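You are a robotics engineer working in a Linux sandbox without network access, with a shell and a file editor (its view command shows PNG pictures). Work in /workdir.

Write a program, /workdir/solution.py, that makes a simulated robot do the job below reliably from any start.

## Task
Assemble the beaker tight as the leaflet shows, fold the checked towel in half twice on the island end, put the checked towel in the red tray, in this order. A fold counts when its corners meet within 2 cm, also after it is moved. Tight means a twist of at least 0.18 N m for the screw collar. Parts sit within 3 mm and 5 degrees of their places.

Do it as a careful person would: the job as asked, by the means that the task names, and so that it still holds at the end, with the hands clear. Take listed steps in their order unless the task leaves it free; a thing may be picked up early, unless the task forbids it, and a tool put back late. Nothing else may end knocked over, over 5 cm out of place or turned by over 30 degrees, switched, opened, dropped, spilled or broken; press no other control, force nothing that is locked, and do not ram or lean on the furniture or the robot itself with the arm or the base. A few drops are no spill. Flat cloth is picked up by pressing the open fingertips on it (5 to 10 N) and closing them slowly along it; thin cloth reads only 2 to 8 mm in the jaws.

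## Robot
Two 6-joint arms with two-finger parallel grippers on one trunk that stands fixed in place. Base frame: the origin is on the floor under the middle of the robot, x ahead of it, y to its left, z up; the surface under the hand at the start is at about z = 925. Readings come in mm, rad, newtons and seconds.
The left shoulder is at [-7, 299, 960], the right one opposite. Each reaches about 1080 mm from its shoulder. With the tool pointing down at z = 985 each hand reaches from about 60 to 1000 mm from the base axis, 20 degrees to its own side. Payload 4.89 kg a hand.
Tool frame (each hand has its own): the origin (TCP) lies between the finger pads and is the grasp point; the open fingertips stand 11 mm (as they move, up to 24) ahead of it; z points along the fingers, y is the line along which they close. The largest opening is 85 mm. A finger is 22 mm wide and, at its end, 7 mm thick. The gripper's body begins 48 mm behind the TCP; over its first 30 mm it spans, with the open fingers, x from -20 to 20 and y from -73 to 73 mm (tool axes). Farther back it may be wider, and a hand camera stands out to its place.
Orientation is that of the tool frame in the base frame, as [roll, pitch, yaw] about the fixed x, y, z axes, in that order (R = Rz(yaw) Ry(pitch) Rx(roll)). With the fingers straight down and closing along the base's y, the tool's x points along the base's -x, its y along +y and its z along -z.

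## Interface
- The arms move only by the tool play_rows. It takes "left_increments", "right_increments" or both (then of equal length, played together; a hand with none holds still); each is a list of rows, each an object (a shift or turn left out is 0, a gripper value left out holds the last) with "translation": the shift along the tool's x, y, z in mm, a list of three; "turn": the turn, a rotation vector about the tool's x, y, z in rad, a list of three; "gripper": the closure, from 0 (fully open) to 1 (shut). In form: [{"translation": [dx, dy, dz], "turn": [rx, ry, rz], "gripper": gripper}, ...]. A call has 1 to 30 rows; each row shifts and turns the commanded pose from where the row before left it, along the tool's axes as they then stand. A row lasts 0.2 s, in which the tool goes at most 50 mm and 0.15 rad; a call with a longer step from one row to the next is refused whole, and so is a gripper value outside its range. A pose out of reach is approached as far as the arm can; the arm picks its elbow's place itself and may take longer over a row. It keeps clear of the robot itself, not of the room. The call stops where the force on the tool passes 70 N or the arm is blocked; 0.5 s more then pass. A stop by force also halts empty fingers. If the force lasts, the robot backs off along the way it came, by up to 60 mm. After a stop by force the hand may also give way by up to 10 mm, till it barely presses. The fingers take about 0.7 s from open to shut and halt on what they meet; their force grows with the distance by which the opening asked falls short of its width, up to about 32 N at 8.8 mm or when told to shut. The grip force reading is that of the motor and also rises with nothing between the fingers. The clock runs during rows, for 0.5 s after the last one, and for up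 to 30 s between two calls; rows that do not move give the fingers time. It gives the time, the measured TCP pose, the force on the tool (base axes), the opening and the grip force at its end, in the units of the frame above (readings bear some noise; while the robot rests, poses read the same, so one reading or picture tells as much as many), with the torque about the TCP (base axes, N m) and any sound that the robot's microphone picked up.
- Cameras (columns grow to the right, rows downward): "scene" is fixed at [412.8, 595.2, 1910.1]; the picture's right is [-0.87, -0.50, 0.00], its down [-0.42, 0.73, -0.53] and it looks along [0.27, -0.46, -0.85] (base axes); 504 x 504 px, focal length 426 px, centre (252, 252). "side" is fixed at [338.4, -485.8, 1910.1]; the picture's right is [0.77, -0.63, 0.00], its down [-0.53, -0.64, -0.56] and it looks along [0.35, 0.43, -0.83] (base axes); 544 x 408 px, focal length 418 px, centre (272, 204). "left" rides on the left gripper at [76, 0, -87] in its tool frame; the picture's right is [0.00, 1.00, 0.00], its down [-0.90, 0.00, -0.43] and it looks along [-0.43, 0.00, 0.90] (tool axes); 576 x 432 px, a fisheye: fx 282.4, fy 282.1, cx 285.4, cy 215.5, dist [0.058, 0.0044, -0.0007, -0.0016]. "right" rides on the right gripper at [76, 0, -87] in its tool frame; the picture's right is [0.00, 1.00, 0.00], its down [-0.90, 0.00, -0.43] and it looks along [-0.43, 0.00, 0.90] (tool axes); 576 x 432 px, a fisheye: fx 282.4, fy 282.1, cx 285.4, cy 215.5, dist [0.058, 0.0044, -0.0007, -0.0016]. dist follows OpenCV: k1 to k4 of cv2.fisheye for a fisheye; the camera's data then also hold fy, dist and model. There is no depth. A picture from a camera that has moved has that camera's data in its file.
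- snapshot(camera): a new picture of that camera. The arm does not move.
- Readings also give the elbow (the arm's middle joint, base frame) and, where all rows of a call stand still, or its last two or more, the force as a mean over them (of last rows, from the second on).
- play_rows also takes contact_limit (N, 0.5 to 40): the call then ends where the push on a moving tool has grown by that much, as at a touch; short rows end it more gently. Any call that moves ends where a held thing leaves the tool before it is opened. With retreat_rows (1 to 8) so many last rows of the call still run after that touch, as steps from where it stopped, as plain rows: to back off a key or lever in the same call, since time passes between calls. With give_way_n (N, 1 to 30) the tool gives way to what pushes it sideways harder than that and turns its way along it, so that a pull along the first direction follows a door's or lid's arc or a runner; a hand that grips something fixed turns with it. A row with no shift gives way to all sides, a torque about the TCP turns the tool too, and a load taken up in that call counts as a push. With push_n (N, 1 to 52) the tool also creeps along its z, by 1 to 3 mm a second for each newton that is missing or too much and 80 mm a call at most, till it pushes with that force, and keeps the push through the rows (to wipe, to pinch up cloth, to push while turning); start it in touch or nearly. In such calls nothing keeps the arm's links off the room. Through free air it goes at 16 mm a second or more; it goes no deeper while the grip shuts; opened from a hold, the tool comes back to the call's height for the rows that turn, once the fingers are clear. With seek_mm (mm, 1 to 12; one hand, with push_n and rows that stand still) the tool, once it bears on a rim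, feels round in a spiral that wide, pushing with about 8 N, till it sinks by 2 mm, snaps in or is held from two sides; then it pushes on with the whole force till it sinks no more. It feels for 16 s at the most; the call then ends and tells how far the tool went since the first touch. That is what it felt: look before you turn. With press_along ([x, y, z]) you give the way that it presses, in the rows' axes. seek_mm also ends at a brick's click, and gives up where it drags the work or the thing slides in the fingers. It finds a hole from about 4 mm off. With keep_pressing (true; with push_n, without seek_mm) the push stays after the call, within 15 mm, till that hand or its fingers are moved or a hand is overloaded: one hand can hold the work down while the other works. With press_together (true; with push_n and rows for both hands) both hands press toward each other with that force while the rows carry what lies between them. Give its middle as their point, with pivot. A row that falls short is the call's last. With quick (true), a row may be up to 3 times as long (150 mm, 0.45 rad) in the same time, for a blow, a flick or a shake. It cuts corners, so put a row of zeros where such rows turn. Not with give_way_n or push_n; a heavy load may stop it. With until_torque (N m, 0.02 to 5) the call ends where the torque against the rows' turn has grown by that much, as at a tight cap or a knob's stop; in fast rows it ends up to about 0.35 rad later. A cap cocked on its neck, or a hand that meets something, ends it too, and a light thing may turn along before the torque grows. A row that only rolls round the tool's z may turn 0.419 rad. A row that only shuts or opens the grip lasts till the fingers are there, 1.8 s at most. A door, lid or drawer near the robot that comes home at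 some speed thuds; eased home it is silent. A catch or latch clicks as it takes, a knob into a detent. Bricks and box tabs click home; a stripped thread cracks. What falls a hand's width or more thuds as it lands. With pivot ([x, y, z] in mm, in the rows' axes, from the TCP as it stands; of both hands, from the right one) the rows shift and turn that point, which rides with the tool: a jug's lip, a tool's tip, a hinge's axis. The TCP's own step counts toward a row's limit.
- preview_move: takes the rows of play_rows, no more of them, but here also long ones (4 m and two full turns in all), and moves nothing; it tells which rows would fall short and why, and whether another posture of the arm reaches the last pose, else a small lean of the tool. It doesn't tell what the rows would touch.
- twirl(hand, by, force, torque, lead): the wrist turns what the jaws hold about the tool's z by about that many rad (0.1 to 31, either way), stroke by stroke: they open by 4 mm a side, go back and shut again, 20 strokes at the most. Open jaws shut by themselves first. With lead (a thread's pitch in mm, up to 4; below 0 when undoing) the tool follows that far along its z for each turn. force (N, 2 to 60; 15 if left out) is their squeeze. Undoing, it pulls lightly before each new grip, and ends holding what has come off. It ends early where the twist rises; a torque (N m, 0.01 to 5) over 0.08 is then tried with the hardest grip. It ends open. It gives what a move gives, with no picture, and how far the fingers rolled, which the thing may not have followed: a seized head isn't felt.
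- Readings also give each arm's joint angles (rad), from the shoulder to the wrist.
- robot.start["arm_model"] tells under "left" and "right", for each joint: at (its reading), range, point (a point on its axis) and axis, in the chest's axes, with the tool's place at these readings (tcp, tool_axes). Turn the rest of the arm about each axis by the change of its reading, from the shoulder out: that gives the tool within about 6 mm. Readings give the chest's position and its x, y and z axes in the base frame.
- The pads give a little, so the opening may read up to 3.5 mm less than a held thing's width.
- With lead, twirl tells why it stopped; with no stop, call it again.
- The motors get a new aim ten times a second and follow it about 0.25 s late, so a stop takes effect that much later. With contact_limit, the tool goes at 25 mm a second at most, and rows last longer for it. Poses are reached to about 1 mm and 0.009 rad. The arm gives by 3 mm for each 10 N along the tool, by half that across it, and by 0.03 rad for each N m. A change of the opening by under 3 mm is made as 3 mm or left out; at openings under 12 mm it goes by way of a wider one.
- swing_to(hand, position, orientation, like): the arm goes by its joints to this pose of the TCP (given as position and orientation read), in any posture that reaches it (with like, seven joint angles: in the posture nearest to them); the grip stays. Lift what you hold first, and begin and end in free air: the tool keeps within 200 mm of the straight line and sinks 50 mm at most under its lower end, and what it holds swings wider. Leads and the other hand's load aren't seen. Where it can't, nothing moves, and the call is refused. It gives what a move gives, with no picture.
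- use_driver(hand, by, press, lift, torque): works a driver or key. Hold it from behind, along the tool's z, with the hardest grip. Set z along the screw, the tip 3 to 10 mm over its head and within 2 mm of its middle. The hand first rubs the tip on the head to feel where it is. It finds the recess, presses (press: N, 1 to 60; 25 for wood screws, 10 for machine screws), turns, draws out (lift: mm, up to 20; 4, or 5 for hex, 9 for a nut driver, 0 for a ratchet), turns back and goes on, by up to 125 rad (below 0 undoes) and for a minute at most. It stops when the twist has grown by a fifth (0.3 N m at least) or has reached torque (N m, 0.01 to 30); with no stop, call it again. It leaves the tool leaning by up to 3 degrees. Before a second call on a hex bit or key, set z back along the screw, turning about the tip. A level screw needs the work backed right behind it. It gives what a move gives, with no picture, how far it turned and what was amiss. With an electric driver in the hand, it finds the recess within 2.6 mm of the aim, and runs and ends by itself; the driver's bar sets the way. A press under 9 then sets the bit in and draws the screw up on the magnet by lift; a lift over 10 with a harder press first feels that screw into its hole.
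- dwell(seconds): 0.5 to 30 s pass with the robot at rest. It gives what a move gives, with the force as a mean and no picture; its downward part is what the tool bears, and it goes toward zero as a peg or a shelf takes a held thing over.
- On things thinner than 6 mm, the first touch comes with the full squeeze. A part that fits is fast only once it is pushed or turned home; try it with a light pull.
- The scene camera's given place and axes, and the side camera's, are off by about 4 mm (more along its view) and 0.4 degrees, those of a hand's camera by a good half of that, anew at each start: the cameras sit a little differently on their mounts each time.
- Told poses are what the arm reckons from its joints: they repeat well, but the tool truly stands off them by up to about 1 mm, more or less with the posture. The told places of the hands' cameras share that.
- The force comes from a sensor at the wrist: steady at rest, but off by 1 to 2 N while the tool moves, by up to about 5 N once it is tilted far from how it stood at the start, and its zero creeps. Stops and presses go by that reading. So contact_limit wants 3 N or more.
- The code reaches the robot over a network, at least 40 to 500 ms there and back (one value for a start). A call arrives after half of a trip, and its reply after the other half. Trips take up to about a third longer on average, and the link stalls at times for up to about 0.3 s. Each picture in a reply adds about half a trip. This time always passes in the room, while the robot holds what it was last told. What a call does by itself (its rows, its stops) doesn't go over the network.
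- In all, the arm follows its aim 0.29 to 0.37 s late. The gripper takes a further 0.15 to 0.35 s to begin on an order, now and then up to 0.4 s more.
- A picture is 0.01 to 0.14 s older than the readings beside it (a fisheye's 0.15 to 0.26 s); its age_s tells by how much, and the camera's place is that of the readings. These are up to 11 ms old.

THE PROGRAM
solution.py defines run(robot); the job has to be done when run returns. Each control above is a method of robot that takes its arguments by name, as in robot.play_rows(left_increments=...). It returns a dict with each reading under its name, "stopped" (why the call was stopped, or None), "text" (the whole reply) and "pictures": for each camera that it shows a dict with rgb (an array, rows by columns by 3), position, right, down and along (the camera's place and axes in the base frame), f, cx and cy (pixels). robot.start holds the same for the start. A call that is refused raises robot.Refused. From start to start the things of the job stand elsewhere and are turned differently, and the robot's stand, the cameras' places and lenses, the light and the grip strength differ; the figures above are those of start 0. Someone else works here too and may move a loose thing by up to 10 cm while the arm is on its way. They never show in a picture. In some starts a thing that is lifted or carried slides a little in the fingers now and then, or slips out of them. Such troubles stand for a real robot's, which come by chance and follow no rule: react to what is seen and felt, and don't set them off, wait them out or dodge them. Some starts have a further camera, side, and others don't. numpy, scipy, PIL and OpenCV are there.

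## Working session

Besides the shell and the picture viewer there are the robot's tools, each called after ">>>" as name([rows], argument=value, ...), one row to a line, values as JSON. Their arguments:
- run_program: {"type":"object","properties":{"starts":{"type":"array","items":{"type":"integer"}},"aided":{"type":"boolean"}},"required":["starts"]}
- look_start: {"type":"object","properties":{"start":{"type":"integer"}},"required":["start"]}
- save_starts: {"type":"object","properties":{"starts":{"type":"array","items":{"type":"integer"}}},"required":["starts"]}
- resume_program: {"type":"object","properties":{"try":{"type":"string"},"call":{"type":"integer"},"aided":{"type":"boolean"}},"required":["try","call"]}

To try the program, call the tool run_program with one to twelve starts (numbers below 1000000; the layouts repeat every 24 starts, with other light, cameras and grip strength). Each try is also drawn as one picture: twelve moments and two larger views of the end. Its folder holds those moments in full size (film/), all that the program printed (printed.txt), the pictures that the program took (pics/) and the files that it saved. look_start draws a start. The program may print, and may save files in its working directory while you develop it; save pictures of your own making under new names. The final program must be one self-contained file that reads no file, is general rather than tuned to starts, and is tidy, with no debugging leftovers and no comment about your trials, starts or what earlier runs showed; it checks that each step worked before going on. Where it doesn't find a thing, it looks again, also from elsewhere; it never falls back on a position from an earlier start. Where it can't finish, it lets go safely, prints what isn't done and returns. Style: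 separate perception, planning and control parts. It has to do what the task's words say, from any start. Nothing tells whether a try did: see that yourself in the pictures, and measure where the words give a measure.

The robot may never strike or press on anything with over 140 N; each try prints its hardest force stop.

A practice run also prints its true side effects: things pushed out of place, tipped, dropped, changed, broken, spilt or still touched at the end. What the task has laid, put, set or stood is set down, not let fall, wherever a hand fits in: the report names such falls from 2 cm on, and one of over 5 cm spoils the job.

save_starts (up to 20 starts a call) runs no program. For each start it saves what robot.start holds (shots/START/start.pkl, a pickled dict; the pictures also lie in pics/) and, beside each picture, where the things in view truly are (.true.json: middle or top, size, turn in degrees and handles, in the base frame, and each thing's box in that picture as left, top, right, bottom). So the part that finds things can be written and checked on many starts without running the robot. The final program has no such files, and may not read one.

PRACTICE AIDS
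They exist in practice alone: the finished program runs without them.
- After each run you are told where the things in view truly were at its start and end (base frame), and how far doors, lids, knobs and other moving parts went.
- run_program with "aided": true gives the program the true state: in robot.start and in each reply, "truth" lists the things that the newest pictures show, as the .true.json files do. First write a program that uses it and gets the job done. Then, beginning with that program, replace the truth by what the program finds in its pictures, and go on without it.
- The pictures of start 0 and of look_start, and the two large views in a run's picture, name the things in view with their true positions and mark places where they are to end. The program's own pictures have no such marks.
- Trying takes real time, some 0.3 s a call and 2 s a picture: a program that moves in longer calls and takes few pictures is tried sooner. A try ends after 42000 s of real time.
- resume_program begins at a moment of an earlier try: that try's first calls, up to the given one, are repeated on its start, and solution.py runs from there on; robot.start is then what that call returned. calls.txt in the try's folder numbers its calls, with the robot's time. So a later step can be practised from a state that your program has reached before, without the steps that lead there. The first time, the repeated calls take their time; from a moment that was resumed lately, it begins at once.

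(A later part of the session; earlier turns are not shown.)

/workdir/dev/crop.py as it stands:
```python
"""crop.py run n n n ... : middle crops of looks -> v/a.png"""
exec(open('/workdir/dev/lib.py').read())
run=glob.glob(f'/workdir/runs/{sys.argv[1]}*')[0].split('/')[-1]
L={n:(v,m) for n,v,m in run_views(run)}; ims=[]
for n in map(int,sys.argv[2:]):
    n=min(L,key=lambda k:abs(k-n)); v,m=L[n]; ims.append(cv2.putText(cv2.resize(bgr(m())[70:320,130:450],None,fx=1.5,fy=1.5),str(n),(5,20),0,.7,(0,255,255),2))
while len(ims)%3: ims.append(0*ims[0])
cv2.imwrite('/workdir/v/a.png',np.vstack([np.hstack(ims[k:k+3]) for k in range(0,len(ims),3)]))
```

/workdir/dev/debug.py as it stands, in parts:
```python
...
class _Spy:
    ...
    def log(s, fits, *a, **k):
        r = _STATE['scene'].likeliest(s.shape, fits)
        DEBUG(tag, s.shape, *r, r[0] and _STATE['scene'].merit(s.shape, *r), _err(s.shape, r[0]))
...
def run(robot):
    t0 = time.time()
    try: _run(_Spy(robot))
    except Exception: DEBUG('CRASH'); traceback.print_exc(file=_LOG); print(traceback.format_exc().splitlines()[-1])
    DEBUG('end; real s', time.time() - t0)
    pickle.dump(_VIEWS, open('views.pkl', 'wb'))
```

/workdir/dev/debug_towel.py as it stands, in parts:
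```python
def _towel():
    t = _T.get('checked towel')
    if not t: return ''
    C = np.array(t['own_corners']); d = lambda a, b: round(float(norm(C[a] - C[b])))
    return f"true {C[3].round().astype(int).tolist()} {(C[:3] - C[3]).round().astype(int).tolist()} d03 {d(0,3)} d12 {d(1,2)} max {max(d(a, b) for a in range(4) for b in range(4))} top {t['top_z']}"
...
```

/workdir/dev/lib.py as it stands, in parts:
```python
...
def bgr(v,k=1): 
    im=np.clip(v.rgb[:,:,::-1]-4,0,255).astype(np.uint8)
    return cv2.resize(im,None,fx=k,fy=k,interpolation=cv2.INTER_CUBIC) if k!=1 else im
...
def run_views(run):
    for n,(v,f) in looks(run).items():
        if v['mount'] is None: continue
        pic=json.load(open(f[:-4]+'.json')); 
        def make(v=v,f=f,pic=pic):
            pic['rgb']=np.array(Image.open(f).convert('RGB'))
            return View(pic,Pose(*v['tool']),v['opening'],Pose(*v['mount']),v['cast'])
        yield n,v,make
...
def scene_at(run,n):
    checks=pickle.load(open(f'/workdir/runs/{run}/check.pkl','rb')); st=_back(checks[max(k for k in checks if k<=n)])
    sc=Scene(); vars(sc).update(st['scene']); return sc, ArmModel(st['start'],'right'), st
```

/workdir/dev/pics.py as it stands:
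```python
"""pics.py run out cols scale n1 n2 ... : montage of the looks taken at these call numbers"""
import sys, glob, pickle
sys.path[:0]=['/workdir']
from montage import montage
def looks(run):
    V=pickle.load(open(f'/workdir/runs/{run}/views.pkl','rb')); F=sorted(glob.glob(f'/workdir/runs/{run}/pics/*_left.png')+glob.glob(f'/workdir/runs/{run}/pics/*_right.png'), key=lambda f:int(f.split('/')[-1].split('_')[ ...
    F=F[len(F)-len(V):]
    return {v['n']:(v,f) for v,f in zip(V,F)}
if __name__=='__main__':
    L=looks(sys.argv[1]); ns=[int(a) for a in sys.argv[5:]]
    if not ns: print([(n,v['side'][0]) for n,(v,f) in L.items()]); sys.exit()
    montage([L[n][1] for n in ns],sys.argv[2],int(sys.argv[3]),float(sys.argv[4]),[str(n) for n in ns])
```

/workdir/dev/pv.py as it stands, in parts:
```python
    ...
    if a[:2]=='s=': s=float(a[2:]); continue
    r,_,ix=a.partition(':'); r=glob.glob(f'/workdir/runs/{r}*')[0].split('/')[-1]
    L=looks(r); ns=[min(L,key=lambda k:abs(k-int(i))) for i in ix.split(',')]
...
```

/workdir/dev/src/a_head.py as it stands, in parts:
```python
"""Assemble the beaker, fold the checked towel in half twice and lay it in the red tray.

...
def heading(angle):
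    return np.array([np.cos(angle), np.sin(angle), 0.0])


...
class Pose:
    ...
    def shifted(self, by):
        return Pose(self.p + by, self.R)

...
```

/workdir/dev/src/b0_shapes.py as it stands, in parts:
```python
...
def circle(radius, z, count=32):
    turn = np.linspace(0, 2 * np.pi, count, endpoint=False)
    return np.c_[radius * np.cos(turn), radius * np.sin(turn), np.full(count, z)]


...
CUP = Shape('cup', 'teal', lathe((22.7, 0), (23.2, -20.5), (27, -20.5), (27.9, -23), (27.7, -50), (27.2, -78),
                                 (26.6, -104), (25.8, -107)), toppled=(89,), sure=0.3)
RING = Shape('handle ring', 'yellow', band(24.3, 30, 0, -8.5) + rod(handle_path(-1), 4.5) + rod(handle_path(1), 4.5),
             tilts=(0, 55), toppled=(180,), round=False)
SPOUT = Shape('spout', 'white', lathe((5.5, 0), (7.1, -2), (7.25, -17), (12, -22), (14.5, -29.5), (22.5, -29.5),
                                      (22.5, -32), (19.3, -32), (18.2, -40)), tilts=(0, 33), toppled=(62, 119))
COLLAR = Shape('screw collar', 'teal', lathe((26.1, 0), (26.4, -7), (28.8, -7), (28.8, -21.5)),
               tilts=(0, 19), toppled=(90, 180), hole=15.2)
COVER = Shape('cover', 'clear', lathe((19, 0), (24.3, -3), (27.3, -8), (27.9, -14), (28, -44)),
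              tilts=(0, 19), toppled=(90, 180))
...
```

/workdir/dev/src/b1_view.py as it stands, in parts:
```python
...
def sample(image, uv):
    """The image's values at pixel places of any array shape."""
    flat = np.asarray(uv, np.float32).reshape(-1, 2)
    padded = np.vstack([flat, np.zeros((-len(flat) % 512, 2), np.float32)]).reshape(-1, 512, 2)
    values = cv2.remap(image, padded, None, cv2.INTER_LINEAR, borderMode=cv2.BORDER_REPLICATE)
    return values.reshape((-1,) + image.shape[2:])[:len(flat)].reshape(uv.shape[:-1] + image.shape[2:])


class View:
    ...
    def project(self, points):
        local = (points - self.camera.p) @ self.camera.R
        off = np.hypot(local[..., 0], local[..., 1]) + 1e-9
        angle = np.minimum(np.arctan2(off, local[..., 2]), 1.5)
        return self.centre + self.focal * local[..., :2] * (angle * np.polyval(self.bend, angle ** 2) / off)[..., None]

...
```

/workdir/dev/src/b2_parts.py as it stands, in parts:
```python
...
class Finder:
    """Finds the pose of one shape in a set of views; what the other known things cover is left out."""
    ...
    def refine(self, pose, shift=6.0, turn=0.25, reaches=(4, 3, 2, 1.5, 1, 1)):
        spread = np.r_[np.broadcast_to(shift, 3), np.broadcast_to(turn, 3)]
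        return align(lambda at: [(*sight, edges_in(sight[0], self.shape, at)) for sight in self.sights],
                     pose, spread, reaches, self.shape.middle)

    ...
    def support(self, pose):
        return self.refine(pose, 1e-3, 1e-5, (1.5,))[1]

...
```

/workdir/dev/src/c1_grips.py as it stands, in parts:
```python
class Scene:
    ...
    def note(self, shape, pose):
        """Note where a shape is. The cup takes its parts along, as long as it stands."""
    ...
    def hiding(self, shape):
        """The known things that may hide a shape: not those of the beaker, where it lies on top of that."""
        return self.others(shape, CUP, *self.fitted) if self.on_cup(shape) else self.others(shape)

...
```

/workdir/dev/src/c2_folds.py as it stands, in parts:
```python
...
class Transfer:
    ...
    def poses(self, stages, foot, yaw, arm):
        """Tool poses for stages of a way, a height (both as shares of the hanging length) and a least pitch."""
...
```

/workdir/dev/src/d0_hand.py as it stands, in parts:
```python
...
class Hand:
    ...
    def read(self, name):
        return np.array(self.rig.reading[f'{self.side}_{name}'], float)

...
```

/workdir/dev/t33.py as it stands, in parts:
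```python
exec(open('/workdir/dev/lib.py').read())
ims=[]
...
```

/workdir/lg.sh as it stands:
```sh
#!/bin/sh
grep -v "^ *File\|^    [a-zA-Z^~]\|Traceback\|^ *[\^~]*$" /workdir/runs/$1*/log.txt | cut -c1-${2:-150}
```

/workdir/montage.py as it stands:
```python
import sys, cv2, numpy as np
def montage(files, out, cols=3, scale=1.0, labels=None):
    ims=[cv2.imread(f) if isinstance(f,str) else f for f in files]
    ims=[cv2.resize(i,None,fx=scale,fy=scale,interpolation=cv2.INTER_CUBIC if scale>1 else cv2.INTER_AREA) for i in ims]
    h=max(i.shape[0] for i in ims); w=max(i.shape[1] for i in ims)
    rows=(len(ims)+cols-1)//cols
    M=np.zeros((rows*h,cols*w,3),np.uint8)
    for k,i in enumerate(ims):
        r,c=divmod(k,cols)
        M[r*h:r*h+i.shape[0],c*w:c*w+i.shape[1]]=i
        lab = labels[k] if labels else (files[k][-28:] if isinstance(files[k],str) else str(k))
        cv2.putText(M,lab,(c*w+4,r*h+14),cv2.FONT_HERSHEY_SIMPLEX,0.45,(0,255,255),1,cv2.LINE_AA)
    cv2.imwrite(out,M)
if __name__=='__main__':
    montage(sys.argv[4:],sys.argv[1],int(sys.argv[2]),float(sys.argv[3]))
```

View /workdir/v/a.png

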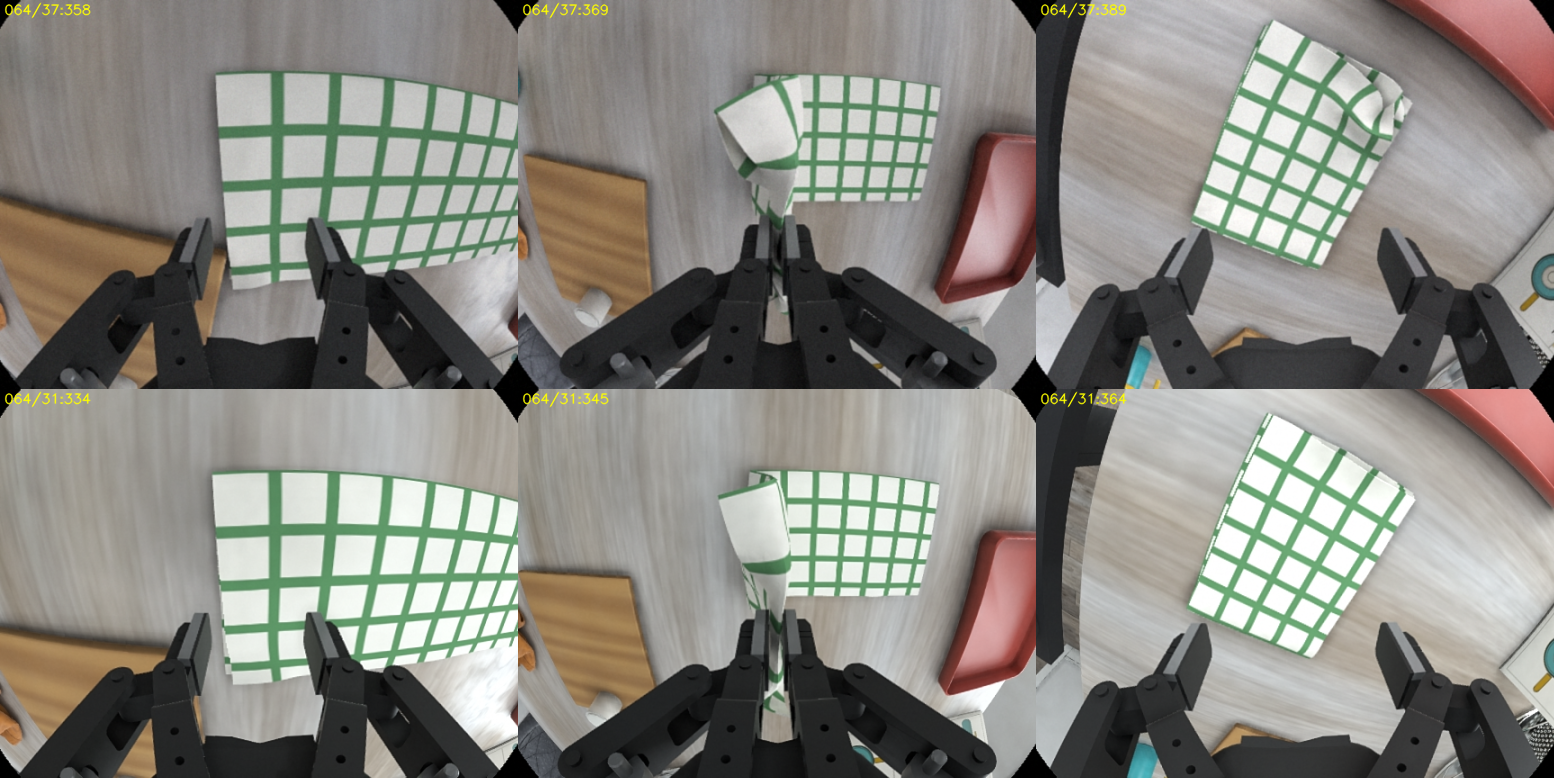

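```bash
cd /workdir && cat > dev/tz.py <<'EOF'
"""tz.py run ... : plan view of the towel from the last left look -> v/a.png (x up, y left)"""
exec(open('/workdir/dev/lib.py').read())
ims=[]
for a in sys.argv[1:]:
    r,_,k=a.partition(':'); run=glob.glob(f'/workdir/runs/{r}')[0].split('/')[-1] if '_' in r else glob.glob(f'/workdir/runs/{r}*')[0].split('/')[-1]
    L=list(run_views(run)); n,d,m=L[-1] if not k else min(L,key=lambda l:abs(l[0]-int(k))); v=m()
    t=d['truth']['checked towel']; c=np.array(t['centre'])
    xs,ys=np.meshgrid(c[0]+150-np.arange(375)*.8,c[1]+120-np.arange(300)*.8,indexing='ij')
    im=sample(bgr(v),v.project(np.dstack([xs,ys,0*xs+935]))).copy()
    for i,p in enumerate(t['own_corners']):
        cv2.circle(im,(int((c[1]+120-p[1])/.8),int((c[0]+150-p[0])/.8)),2,[(255,0,0),(0,160,255),(0,0,255),(0,0,0)][i],-1)
    ims.append(cv2.putText(im,run[1:3]+'/'+run[9:]+f':{n}',(5,18),0,.6,(0,255,255),2))
while len(ims)%5: ims.append(0*ims[0])
cv2.imwrite('/workdir/v/a.png',np.vstack([np.hstack(ims[k:k+5]) for k in range(0,len(ims),5)]))
EOF
python dev/tz.py 064_start25 064_start31 064_start36 064_start37 064_start9 064_start11 064_start26 064_start34 061_start4 061_start8; grep -H "survey folds" runs/06[14]*/log.txt runs/05[34]*/log.txt | awk -F: '{l[$1]=$2} END{for(k in l) print k, l[k]}' | sed 's/runs.//; s/.log.txt.*size/ /' | sort | cut -c1-45
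```

```text
053_start11  [164.1 144.7] fill 1.00 stray 9 
053_start13  [182.3 144. ] fill 1.00 stray 0 
054_start10  [199.4 144.3] fill 0.99 stray 1 
054_start11  [203.2 143.5] fill 0.99 stray 0 
054_start13  [192.  147.1] fill 1.00 stray 0 
054_start3  [192.9 148.9] fill 1.00 stray 0 w
054_start4  [205.3 144.6] fill 0.99 stray 0 w
054_start5  [200.9 145.4] fill 0.99 stray 0 w
054_start6  [274.4 381.9] fill 0.97 stray 38 
054_start8  [269.3 409. ] fill 1.00 stray 22 
061_start4  [191.5 147.7] fill 1.00 stray 0 w
061_start6  [189.9 146.3] fill 1.00 stray 0 w
061_start8  [203.3 139.6] fill 0.99 stray 0 w
061_start9  [195.2 147.4] fill 1.00 stray 0 w
064_start11  [198.3 146.4] fill 1.00 stray 4 
064_start25  [183.1 147.4] fill 0.99 stray 6 
064_start26  [203.6 146.8] fill 0.99 stray 0 
064_start27  [180.4 137. ] fill 0.99 stray 12
064_start29  [146.7 208.1] fill 0.98 stray 1 
064_start31  [178.4 145.9] fill 0.98 stray 0 
064_start34  [206.3 146.4] fill 0.97 stray 0 
064_start36  [179.4 144.6] fill 0.96 stray 0 
064_start37  [173.2 149.3] fill 0.98 stray 7 
064_start9  [201.9 147.5] fill 0.97 stray 0 w
```

View /workdir/v/a.png

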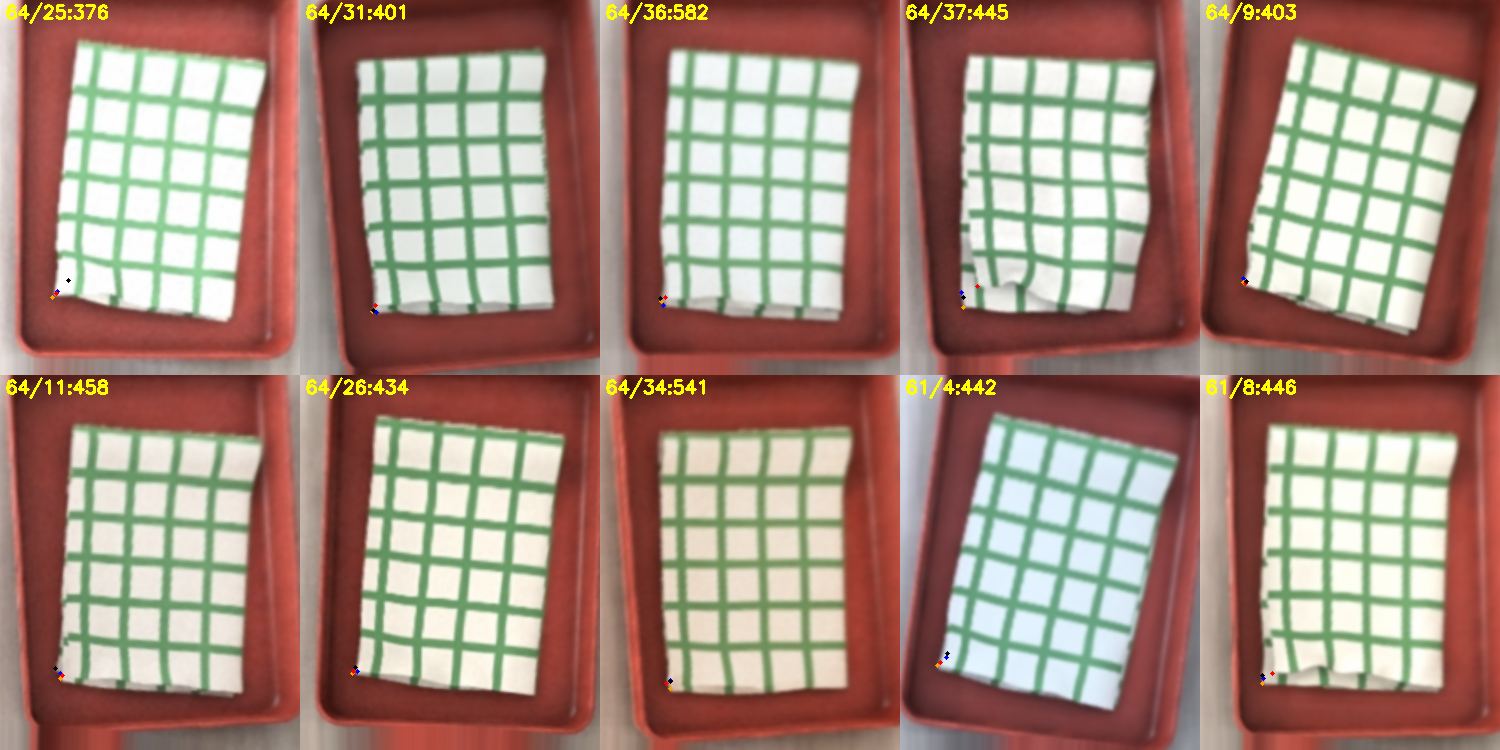

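```bash
cd /workdir && ./lg.sh 064_start34 150 | awk '/CHECK fit spout/{f=1} f; /survey folds/{exit}' | grep -v -E "follow|twist" | head -42; for s in 9 11 25 26 27 29 31 36 37; do echo "== $s: $(grep -E 'TROUBLE|left the tool' runs/064_start$s/log.txt | grep -v 'left hand' | awk '{$2=""; print}' | sed 's/TROUBLE in//; s/stopped in row.*/STOP/' | cut -c1-60 | tr '\n' ';')"; done
```

```text
 162  275.5 == CHECK fit spout
 169  293.2   search screw collar [ 612.  -415.   956.1] tilt 0 0.69 0.69 err [ 0.   0.  -2.6] truetilt 0
 174  301.3   support screw collar 0.54 err [-0.2 -0.1 -1.6] truetilt 0
 182  311.1   held screw collar 0.59 moved [-0.  -0.5 -0.6] [ 0.  -0.3 -0. ] err [-0.5 -0.5 -0.7] truetilt 0
 182  311.1 take screw collar opening 58.00 lean 0.36 Fz -0.50
 185  315.9   held screw collar 0.59 moved [-0.  -0.5 -0.6] [ 0.  -0.5 -0. ] err [-0.  -0.1 -1.3] truetilt 0
 185  315.9   support cup 0.63 err [-1.4  0.5  0.5] truetilt 0
 188  319.6   held screw collar 0.50 moved [ 0.  -0.5 -0.7] [ 0.  -0.4 -0. ] err [-0.3 -0.3 -0.3] truetilt 0
 188  319.6   support cup 0.29 err [-1.5  0.4  0.5] truetilt 0
 192  325.7   lowered -1.56
 194  329.0   released; Fz -0.50
 203  347.8   search cup [ 466.4 -607.7 1025.8] tilt 0 0.43 0.30 err [-0.6  0.3 -5.7] truetilt 0
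 203  347.8   sits screw collar 0.65 off [ 0.9  0.3 -2.2] tilt 0.00 err [-0.1  0.1 -1.5] truetilt 0
 203  347.8 == CHECK fit screw collar
 208  358.5   support cup 0.20 err [-1.  -0.2  0.5] truetilt 0
 223  401.9   support cup 0.11 err [-0.2  0.6  0.5] truetilt 0
 232  419.3   search cup [ 465.9 -608.4 1024.7] tilt 0 0.55 0.38 err [-0.1  0.6 -6.8] truetilt 0
 232  419.3 TROUBLE in tighten the fingers have missed the collar
 237  432.5   support cup 0.06 err [-0.9  1.7  0.5] truetilt 0
 246  449.9   search cup [ 465.2 -607.7 1029.9] tilt 0 0.46 0.46 err [-0.8  1.3 -1.6] truetilt 0
 246  449.9 TROUBLE in tighten the fingers have missed the collar
 251  463.1   support cup 0.09 err [-1.   1.6  0.5] truetilt 0
 260  480.6   search cup [ 464.9 -606.7 1034.7] tilt 0 0.41 0.41 err [-1.1  2.3  3.2] truetilt 0
 260  480.6 TROUBLE in tighten the fingers have missed the collar
 265  493.8   support cup 0.05 err [-0.7  1.8  0.5] truetilt 0
 274  511.2   search cup [ 465.7 -608.6 1027.4] tilt 0 0.50 0.44 err [-0.3  0.4 -4.1] truetilt 0
 274  511.2 TROUBLE in tighten the fingers have missed the collar
 279  524.5   support cup 0.08 err [-0.7  1.2  0.5] truetilt 0
 287  538.3   search cup [ 465.3 -606.9 1032.7] tilt 0 0.44 0.44 err [-0.7  2.1  1.2] truetilt 0
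 287  538.3 TROUBLE in tighten the fingers have missed the collar
 292  551.5   support cup 0.05 err [-0.6  1.9  0.5] truetilt 0
 300  565.3   search cup [ 464.4 -606.5 1035.9] tilt 0 0.40 0.40 err [-1.6  2.5  4.4] truetilt 0
 300  565.3 TROUBLE in tighten the fingers have missed the collar
 305  578.5   support cup 0.09 err [-1.1  1.8  0.5] truetilt 0
 314  595.9   search cup [ 465.3 -607.4 1032. ] tilt 0 0.41 0.41 err [-0.7  1.6  0.5] truetilt 0
 314  595.9 TROUBLE in tighten the fingers have missed the collar
 319  609.1   support cup 0.04 err [-0.6  1.7  0.5] truetilt 0
 327  622.7   search cup [ 465.5 -608.3 1026.1] tilt 0 0.52 0.40 err [-0.5  0.7 -5.4] truetilt 0
 327  622.7 TROUBLE in tighten the fingers have missed the collar
 332  635.9   support cup 0.06 err [-1.   1.7  0.5] truetilt 0
 340  649.7   search cup [ 465.5 -608.1 1028.4] tilt 0 0.49 0.47 err [-0.5  0.9 -3.1] truetilt 0
 340  649.7 TROUBLE in tighten the fingers have missed the collar
== 9: 
== 11: 99   take the fingers have missed the spout;288   close_cover the cover does not snap on;
== 25: 
== 26: 187   tighten the fingers have missed the collar;200   tighten the fingers have missed the collar;213   tighten the fingers have missed the collar;
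== 27: 156  !! STOP;156   fit a move was stopped: STOP;158   fetch the screw collar has slipped;
== 29: 58   take the fingers have missed the handle ring;133   fit the handle ring has slipped;445   bring_to_edge the towel does not come to the edge;482   survey the towel or the tray is not to be seen;
== 31: 108   take the fingers have missed the spout;
== 36: 139   take the fingers have missed the screw collar;292   close_cover the cover does not snap on;340   close_cover the cover does not snap on;387   close_cover the cover does not snap on;
== 37: 90   fit the cup keeps moving;124   take the fingers have missed the spout;
```

```bash
cd /workdir && python dev/crop.py 064_start34 208 223 237 && cp v/a.png v/b1.png && python dev/crop.py 064_start36 $(grep -E "support cup" runs/064_start36/log.txt | tail -12 | awk 'NR%3==0{printf "%s ",$1}') 292 340 && python -c "
import cv2,numpy as np
cv2.imwrite('v/a.png',np.vstack([cv2.imread('v/b1.png'),cv2.imread('v/a.png')]))"; ./lg.sh 064_start36 150 | awk '/CHECK tighten/{f=1} f; /survey folds/{exit}' | grep -v -E "follow|twist|released|support cover" | cut -c1-130; grep -h "support cup" runs/064*/log.txt | awk '{printf "%s ",$5}'
```

```text
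 244  537.1 == CHECK tighten 
 251  550.2   search cover [ 706.7 -308.7  982.9] tilt 0 0.79 0.79 err [ 0.7 -0.7  1.9] truetilt 0
 264  573.2   held cover 0.79 moved [0.1 0.  1.1] [ 0.   0.6 -0. ] err [ 0.2 -0.5  0.5] truetilt 0
 264  573.2 take cover opening 55.60 lean 0.17 Fz -1.30
 266  575.1   held cover 0.79 moved [0.1 0.1 1.1] [-0.   0.5 -0. ] err [ 0.2 -0.5  0.5] truetilt 0
 269  581.7   held cover 0.69 moved [0.  0.1 1. ] [ 0.   0.6 -0. ] err [0.9 0.3 0.5] truetilt 0
 269  581.7   support cup 0.52 err [ 2.  -0.2  0.5] truetilt 0
 272  586.2   held cover 0.72 moved [0.1 0.1 0.2] [-0.   3.3  0. ] err [0.7 0.4 0.7] truetilt 0
 272  586.2   support cup 0.15 err [ 1.8 -0.3  0.5] truetilt 0
 276  593.0   lowered 6.63
 284  607.0   support cup 0.10 err [ 1.8 -0.3  0.5] truetilt 0
 292  623.1   search cup [ 449.1 -383.1 1036.5] tilt 0 0.47 0.45 err [ 0.1 -0.1  5. ] truetilt 0
 292  623.1 TROUBLE in close_cover the cover does not snap on
 299  641.6   search cover [ 513.6 -368.7  967.9] tilt 0 0.32 0.32 err [  65.6   14.3 -111.1] truetilt 0
 312  664.5   held cover 0.73 moved [ 0.1 -0.2 -0.7] [ 0.   2.4 -0. ] err [0.4 0.1 1. ] truetilt 0
 312  664.5 take cover opening 57.10 lean 0.36 Fz -2.50
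 314  666.4   held cover 0.73 moved [ 0.1 -0.2 -0.8] [ 0.   2.5 -0. ] err [0.4 0.1 1.1] truetilt 0
 317  670.9   held cover 0.72 moved [-0.  -0.1  3.3] [-0.  -1.6 -0. ] err [ 0.6  0.2 -2.8] truetilt 0
 317  670.9   support cup 0.52 err [1.4 0.1 0.5] truetilt 0
 320  675.5   held cover 0.66 moved [-0.  -0.1 -0.2] [-0.  -1.3 -0. ] err [ 0.7 -0.5 -3. ] truetilt 0
 320  675.5   support cup 0.17 err [ 1.3 -0.   0.5] truetilt 0
 324  682.7   lowered 2.63
 332  696.5   support cup 0.10 err [ 2.3 -0.   0.5] truetilt 0
 340  716.5   search cup [ 448.7 -382.4 1036.3] tilt 0 0.35 0.34 err [0.7 0.6 4.8] truetilt 0
 340  716.5 TROUBLE in close_cover the cover does not snap on
 346  728.6   search cover [ 640.7 -409.7  926.6] tilt 175 0.24 0.24 err [ 195.5  -25.8 -108.4] truetilt 0
 359  752.5   held cover 0.75 moved [ 0.1 -0.1 -1.5] [0.  1.7 0. ] err [-0.6 -0.4  1.5] truetilt 1
 359  752.5 take cover opening 57.50 lean 0.12 Fz -1.10
 361  754.4   held cover 0.75 moved [ 0.1 -0.1 -1.5] [0.  1.8 0. ] err [-0.6 -0.4  1.5] truetilt 1
 364  758.9   held cover 0.70 moved [ 0.1 -0.  -1.4] [0. 1. 0.] err [-0.2 -0.4  2.3] truetilt 1
 364  758.9   support cup 0.53 err [1.5 0.4 0.5] truetilt 0
 367  763.5   held cover 0.75 moved [ 0.1 -0.1 -1.5] [0.  1.7 0. ] err [-0.1 -0.7  1.4] truetilt 1
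 367  763.5   support cup 0.13 err [1.3 0.3 0.5] truetilt 0
 371  770.4   lowered 6.16
 379  784.4   support cup 0.10 err [2.3 0.3 0.5] truetilt 0
 387  800.7   search cup [ 447.8 -383.1 1035.6] tilt 0 0.46 0.46 err [ 0.8 -0.1  4.1] truetilt 0
 387  800.7 TROUBLE in close_cover the cover does not snap on
 393  814.4   search cover [ 620.4 -418.7  956.4] tilt 88 0.30 0.30 err [ 192.8  -27.5 -101.3] truetilt 0
 406  837.6   held cover 0.72 moved [ 0.1 -0.  -0.7] [ 0.   3.1 -0. ] err [0.4 0.2 1.1] truetilt 1
 406  837.6 take cover opening 57.10 lean 0.02 Fz -1.20
 408  839.5   held cover 0.75 moved [ 0.1 -0.1 -0.2] [-0.   0.9  0. ] err [0.3 0.2 1.3] truetilt 1
 411  844.3   held cover 0.71 moved [ 0.  -0.  -0.3] [ 0.   0.4 -0. ] err [0.6 0.2 1.6] truetilt 3
 411  844.3   support cup 0.53 err [1.9 0.  0.5] truetilt 0
 414  848.9   held cover 0.76 moved [ 0.1 -0.1 -0.3] [-0.  1.  0.] err [0.3 0.3 1.2] truetilt 3
 414  848.9   support cup 0.25 err [ 1.7 -0.   0.5] truetilt 0
 418  855.5   lowered 8.27
 422  861.7   held cover 0.76 moved [ 0.9  0.  -1. ] [-0.   5.9 -0. ] err [-1.2  0.1  1.1] truetilt 7
 431  879.0   lowered 4.18
 435  885.1   held cover 0.56 moved [-0.2  0.2 -0.9] [-0.  3.  0.] err [-1.  -0.3  1.5] truetilt 9
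 444  902.1   lowered 3.91
 452  916.5   support cup 0.13 err [ 1.7 -0.   0.5] truetilt 0
 457  924.1   !!  heard: snap
 460  933.7 == CHECK close_cover 
 466  943.5   tray None err None
 472  952.1   tray [290.2 211.2] err [-0.6 -3.3]
 472  952.1 survey folds 0 [[574, -137], [871, -124], [872, 267], [578, 277]] size [295.4 403.2] fill 1.00 stray 0 whole True 2.00
0.44 0.71 0.45 0.54 0.30 0.52 0.35 0.38 0.19 0.36 0.54 0.29 0.06 0.52 0.34 0.24 0.61 0.71 0.53 0.64 0.36 0.62 0.38 0.30 0.36 0.29 0.64 0.35 0.34 0.48 0.78 0.62 0.66 0.37 0.64 0.41 0.09 0.09 0.09 0.15 0.20 0.25 0.57 0.32 0.23 0.54 0.75 0.54 0.60 0.31 0.64 0.36 0.45 0.31 0.31 0.60 0.27 0.27 0.64 0.80 0.49 0.80 0.55 0.68 0.42 0.69 0.46 0.41 0.34 0.39 0.68 0.37 0.29 0.59 0.71 0.56 0.63 0.29 0.62 0.30 0.20 0.29 0.29 0.62 0.33 0.28 0.32 0.72 0.58 0.66 0.31 0.63 0.29 0.20 0.11 0.06 0.09 0.05 0.08 0.05 0.09 0.04 0.06 0.07 0.08 0.05 0.07 0.07 0.05 0.51 0.74 0.68 0.64 0.38 0.64 0.33 0.28 0.22 0.32 0.52 0.15 0.10 0.52 0.17 0.10 0.53 0.13 0.10 0.53 0.25 0.13 0.57 0.76 0.59 0.68 0.44 0.70 0.46 0.45 0.29 0.23 0.68 0.40 0.14 0.66 0.75 0.58 0.72 0.42 0.72 0.51 0.32 0.47 0.44 0.68 0.42 0.43 
```

View /workdir/v/a.png

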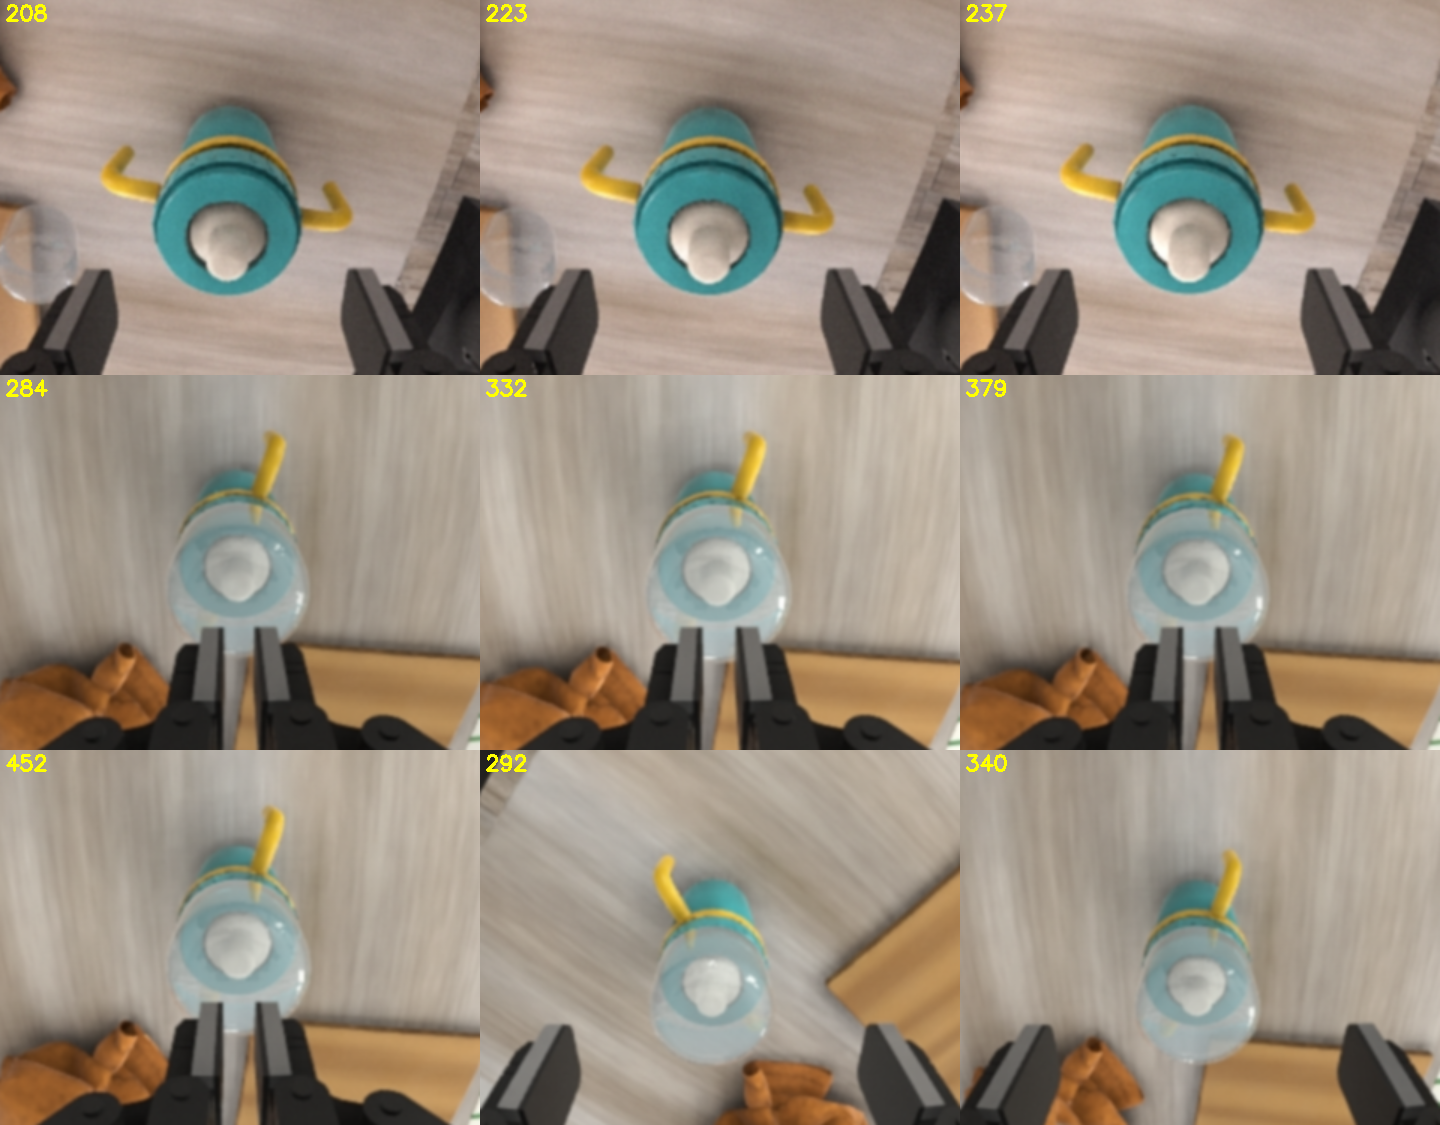

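```bash
cd /workdir && cat > dev/t34.py <<'EOF'
exec(open('/workdir/dev/lib.py').read())
rng=np.random.default_rng(0)
for run in sorted(glob.glob('/workdir/runs/064_start*')):
    run=run.split('/')[-1]; lines=open(f'/workdir/runs/{run}/log.txt').read().splitlines()
    L={n:(v,m) for n,v,m in run_views(run)}
    n0=[int(l.split()[0]) for l in lines if 'CHECK fit screw' in l][0]
    ns=[int(l.split()[0]) for l in lines if 'support cup' in l and int(l.split()[0])>n0]
    ns=ns[:2]+ns[-3:]
    out=[]
    for n in ns:
        sc,arm,st=scene_at(run,n); v=L[n][1](); T=L[n][0]['truth']
        held=[l for l in lines if l.split()[0]==str(n) and 'held cover' in l]
        tc=np.array(T['spout cover']['centre'],float)
        if held: v.carried=[(COVER,Pose(tc+22*Z))]; sc.poses.pop(COVER,None)
        elif n>ns[1]+20 and abs(tc[2]-1057)<6: sc.poses[COVER]=Pose(tc+22*Z)
        sup=lambda: [Finder(s,[v],sc.hiding(s)).support(sc.poses[s]) for s in (CUP,RING,SPOUT,COLLAR)]
        a=sup(); worst=np.zeros(4); c=sc.poses[CUP]
        for k in range(6):
            sc.note(CUP,c.shifted(rng.uniform(15,60)*heading(rng.uniform(0,7)))); worst=np.maximum(worst,sup())
        sc.note(CUP,c)
        p,s=Finder(COLLAR,[v],sc.hiding(COLLAR)).refine(sc.poses[COLLAR],[3,3,.2],1e-4)
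        out.append(f"{'H' if held else ' '}{'/'.join('%2d'%(100*x) for x in a)}|{'/'.join('%2d'%(100*x) for x in worst)} e{(p.p-T['screw collar']['centre'])[:2].round(0)}")
    print(run[9:],*out)
EOF
python dev/t34.py
```

```text
11  38/23/26/52| 3/ 1/14/ 2 e[ 1. -0.]  22/ 8/25/20| 4/ 2/12/ 3 e[ 2. -1.] H21/ 5/11/20| 4/ 4/ 8/ 4 e[-0. -0.] H 9/ 1/ 0/ 4| 6/ 1/ 8/ 1 e[-0. -0.]   8/ 1/ 0/ 0| 2/ 0/25/ 0 e[-0. -1.]
25  30/17/16/43| 2/ 1/ 8/ 3 e[ 1. -0.]  25/ 6/ 6/19| 0/ 1/ 9/ 1 e[ 1. -1.] H42/ 8/21/47| 9/ 4/19/ 3 e[0. 0.] H15/ 5/ 4/18| 6/ 1/ 8/ 3 e[0. 0.]  13/ 2/ 0/ 6| 0/ 0/ 3/ 1 e[-0. -1.]
26   9/ 3/ 3/24| 7/ 1/ 7/ 1 e[ 1. -1.]   6/ 3/ 3/24| 5/ 1/17/ 1 e[ 1. -1.] H54/ 9/33/65| 8/ 3/13/ 6 e[-0. -0.] H30/12/ 0/28| 5/ 3/ 7/ 0 e[-1. -0.]  18/ 7/ 0/14| 1/ 1/ 7/ 0 e[-1. -1.]
27  44/23/29/66| 1/ 2/ 9/ 3 e[ 1. -0.]  24/13/25/19| 2/ 1/10/ 4 e[ 1. -2.] H33/ 3/26/41| 7/ 3/15/ 3 e[-1.  0.] H16/ 4/ 4/10| 4/ 1/ 5/ 3 e[-1.  0.]  16/ 7/ 0/11| 1/ 1/10/ 1 e[-1. -1.]
29  40/25/26/65| 5/ 1/13/ 2 e[ 0. -1.]  33/11/13/18| 2/ 2/11/ 2 e[ 1. -2.] H30/18/26/30| 3/ 3/ 9/ 3 e[ 1. -0.] H14/ 7/ 0/12| 2/ 1/ 6/ 2 e[1. 0.]   9/ 3/ 0/ 3| 5/ 3/21/ 0 e[1. 0.]
31  20/19/17/43| 2/ 3/ 9/ 3 e[ 0. -0.]  26/13/ 8/19| 1/ 1/10/ 1 e[ 1. -1.] H55/20/38/60| 2/ 1/12/ 2 e[-0.  0.] H33/10/14/24| 2/ 4/10/ 1 e[-0. -0.]  30/14/ 0/ 9| 1/ 1/ 9/ 0 e[-0. -0.]
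34  19/17/28/25|10/ 2/ 9/ 1 e[ 0. -1.]   8/ 6/ 8/12| 6/ 1/ 8/ 4 e[ 0. -2.]  10/ 6/ 6/14| 4/ 2/ 9/ 1 e[ 1. -1.]   9/ 6/ 9/15| 2/ 2/11/ 4 e[ 0. -1.]   8/ 5/ 5/12| 1/ 1/ 6/ 1 e[ 0. -2.]
36  27/10/13/19| 1/ 3/ 8/ 2 e[-1.  1.]  38/15/23/32| 5/ 1/ 8/ 3 e[ 1. -1.] H46/ 6/17/42| 3/ 0/10/ 3 e[1. 0.] H16/ 3/ 2/14| 5/ 3/ 5/ 2 e[ 1. -0.]   6/ 0/ 0/ 1| 1/ 4/ 4/ 1 e[ 1. -1.]
37  44/20/21/57|10/ 0/ 8/ 3 e[1. 0.]  44/13/21/32|11/ 2/14/ 2 e[1. 0.] H67/11/37/62| 3/ 5/13/ 3 e[0. 0.] H38/13/ 8/32| 5/ 7/ 7/ 2 e[ 0. -0.]  15/ 3/ 0/ 2| 1/ 0/13/ 1 e[ 0. -0.]
9  31/17/20/40| 3/ 0/13/ 2 e[ 0. -0.]  37/19/18/29|13/ 0/13/ 3 e[ 1. -1.] H61/10/33/64| 2/ 2/17/ 7 e[-0. -0.] H30/ 9/ 1/30| 2/ 1/ 9/ 2 e[-0. -0.]  37/ 7/ 0/26| 4/ 1/11/ 1 e[-1. -0.]
```

```bash
cd /workdir && wc -l dev/src/*.py && cat build.sh && cat dev/src/a_head.py dev/src/e_job.py
```

```text
   86 dev/src/a_head.py
  108 dev/src/b0_shapes.py
  205 dev/src/b1_view.py
  131 dev/src/b2_parts.py
  184 dev/src/b3_flat.py
   59 dev/src/c0_arm.py
  289 dev/src/c1_grips.py
  116 dev/src/c2_folds.py
  146 dev/src/d0_hand.py
  419 dev/src/d1_beaker.py
  272 dev/src/d2_towel.py
   26 dev/src/e_job.py
 2041 total
#!/bin/sh
# build.sh [final|extra.py]
cd /workdir
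if [ "$1" = final ]; then cat dev/src/[a-e]*.py > solution.py; else cat dev/src/[a-e]*.py $1 dev/debug.py > solution.py; fi
python -m py_compile solution.py && rm -rf __pycache__
"""Assemble the beaker, fold the checked towel in half twice and lay it in the red tray.

Lengths are in mm, angles in rad and forces in N; places are in the base frame unless said otherwise.
The parts of the file: shapes, perception, planning, control, and the job itself.
"""
from contextlib import suppress
from dataclasses import dataclass, field
from itertools import product

import cv2
import numpy as np
from scipy import ndimage
from scipy.spatial.transform import Rotation

X, Y, Z = np.eye(3)
TABLE = 925.0


class Trouble(Exception):
    """A step that did not work."""


def unit(v):
    v = np.asarray(v, float)
    return v / (np.linalg.norm(v, axis=-1, keepdims=True) + 1e-12)


def norm(v):
    return np.linalg.norm(v, axis=-1)


def turned(rotvec):
    return cv2.Rodrigues(np.asarray(rotvec, float))[0]


def rotvec(R):
    return Rotation.from_matrix(R).as_rotvec()


def angle_between(a, b):
    return float(np.arccos(np.clip(unit(a) @ unit(b), -1, 1)))


def turn_onto(a, b):
    """The smallest rotation that takes the direction a to the direction b."""
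    axis = np.cross(a, b)
    return turned(unit(axis if norm(axis) > 1e-9 else np.cross(a, [0.6, 0.8, 0])) * angle_between(a, b))


def heading(angle):
    return np.array([np.cos(angle), np.sin(angle), 0.0])


def at_height(point, z):
    return np.array([point[0], point[1], z], float)


@dataclass
class Pose:
    p: np.ndarray
    R: np.ndarray = field(default_factory=lambda: np.eye(3))

    def __call__(self, points):
        return np.asarray(points, float) @ self.R.T + self.p

    def __matmul__(self, other):
        return Pose(self(other.p), self.R @ other.R)

    def inverse(self):
        return Pose(-self.R.T @ self.p, self.R.T)

    def shifted(self, by):
        return Pose(self.p + by, self.R)

    def toward(self, other, share):
        return Pose(self.p + share * (other.p - self.p), self.R @ turned(share * rotvec(self.R.T @ other.R)))

    @property
    def axis(self):
        return self.R[:, 2]


def pointing_down(yaw=0.0, pitch=0.0):
    """Tool axes with the camera behind the fingers as seen along yaw, and the fingers pitched forward."""
    return turned(yaw * Z) @ turned(-pitch * Y) @ np.diag([-1.0, 1.0, -1.0])


# ======================================================================================================
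# The job
# ======================================================================================================

def attempt(step, otherwise):
    """Do a step; where it fails, print what is left undone. Tells whether it worked."""
    try:
        step()
    except Exception as trouble:
        print(f'Not done: {otherwise} ({trouble}).')
        DEBUG(traceback.format_exc())
        return False
    return True


def run(robot):
    rig, scene = Rig(robot), Scene()
    assembler, folder = Assembler(rig.right, scene), Folder(rig, scene)
    if not attempt(rig.calibrate, 'the beaker and the towel are untouched'):
        return
    if not attempt(assembler.assemble, 'the beaker is not assembled'):
        attempt(assembler.abandon, 'a part of the beaker is not put down')
    if not attempt(folder.finish, 'the towel is not folded twice and in the tray'):
        attempt(folder.put_back, 'the towel is not put down')
    attempt(folder.stand_clear, 'the hands are not parked')
```

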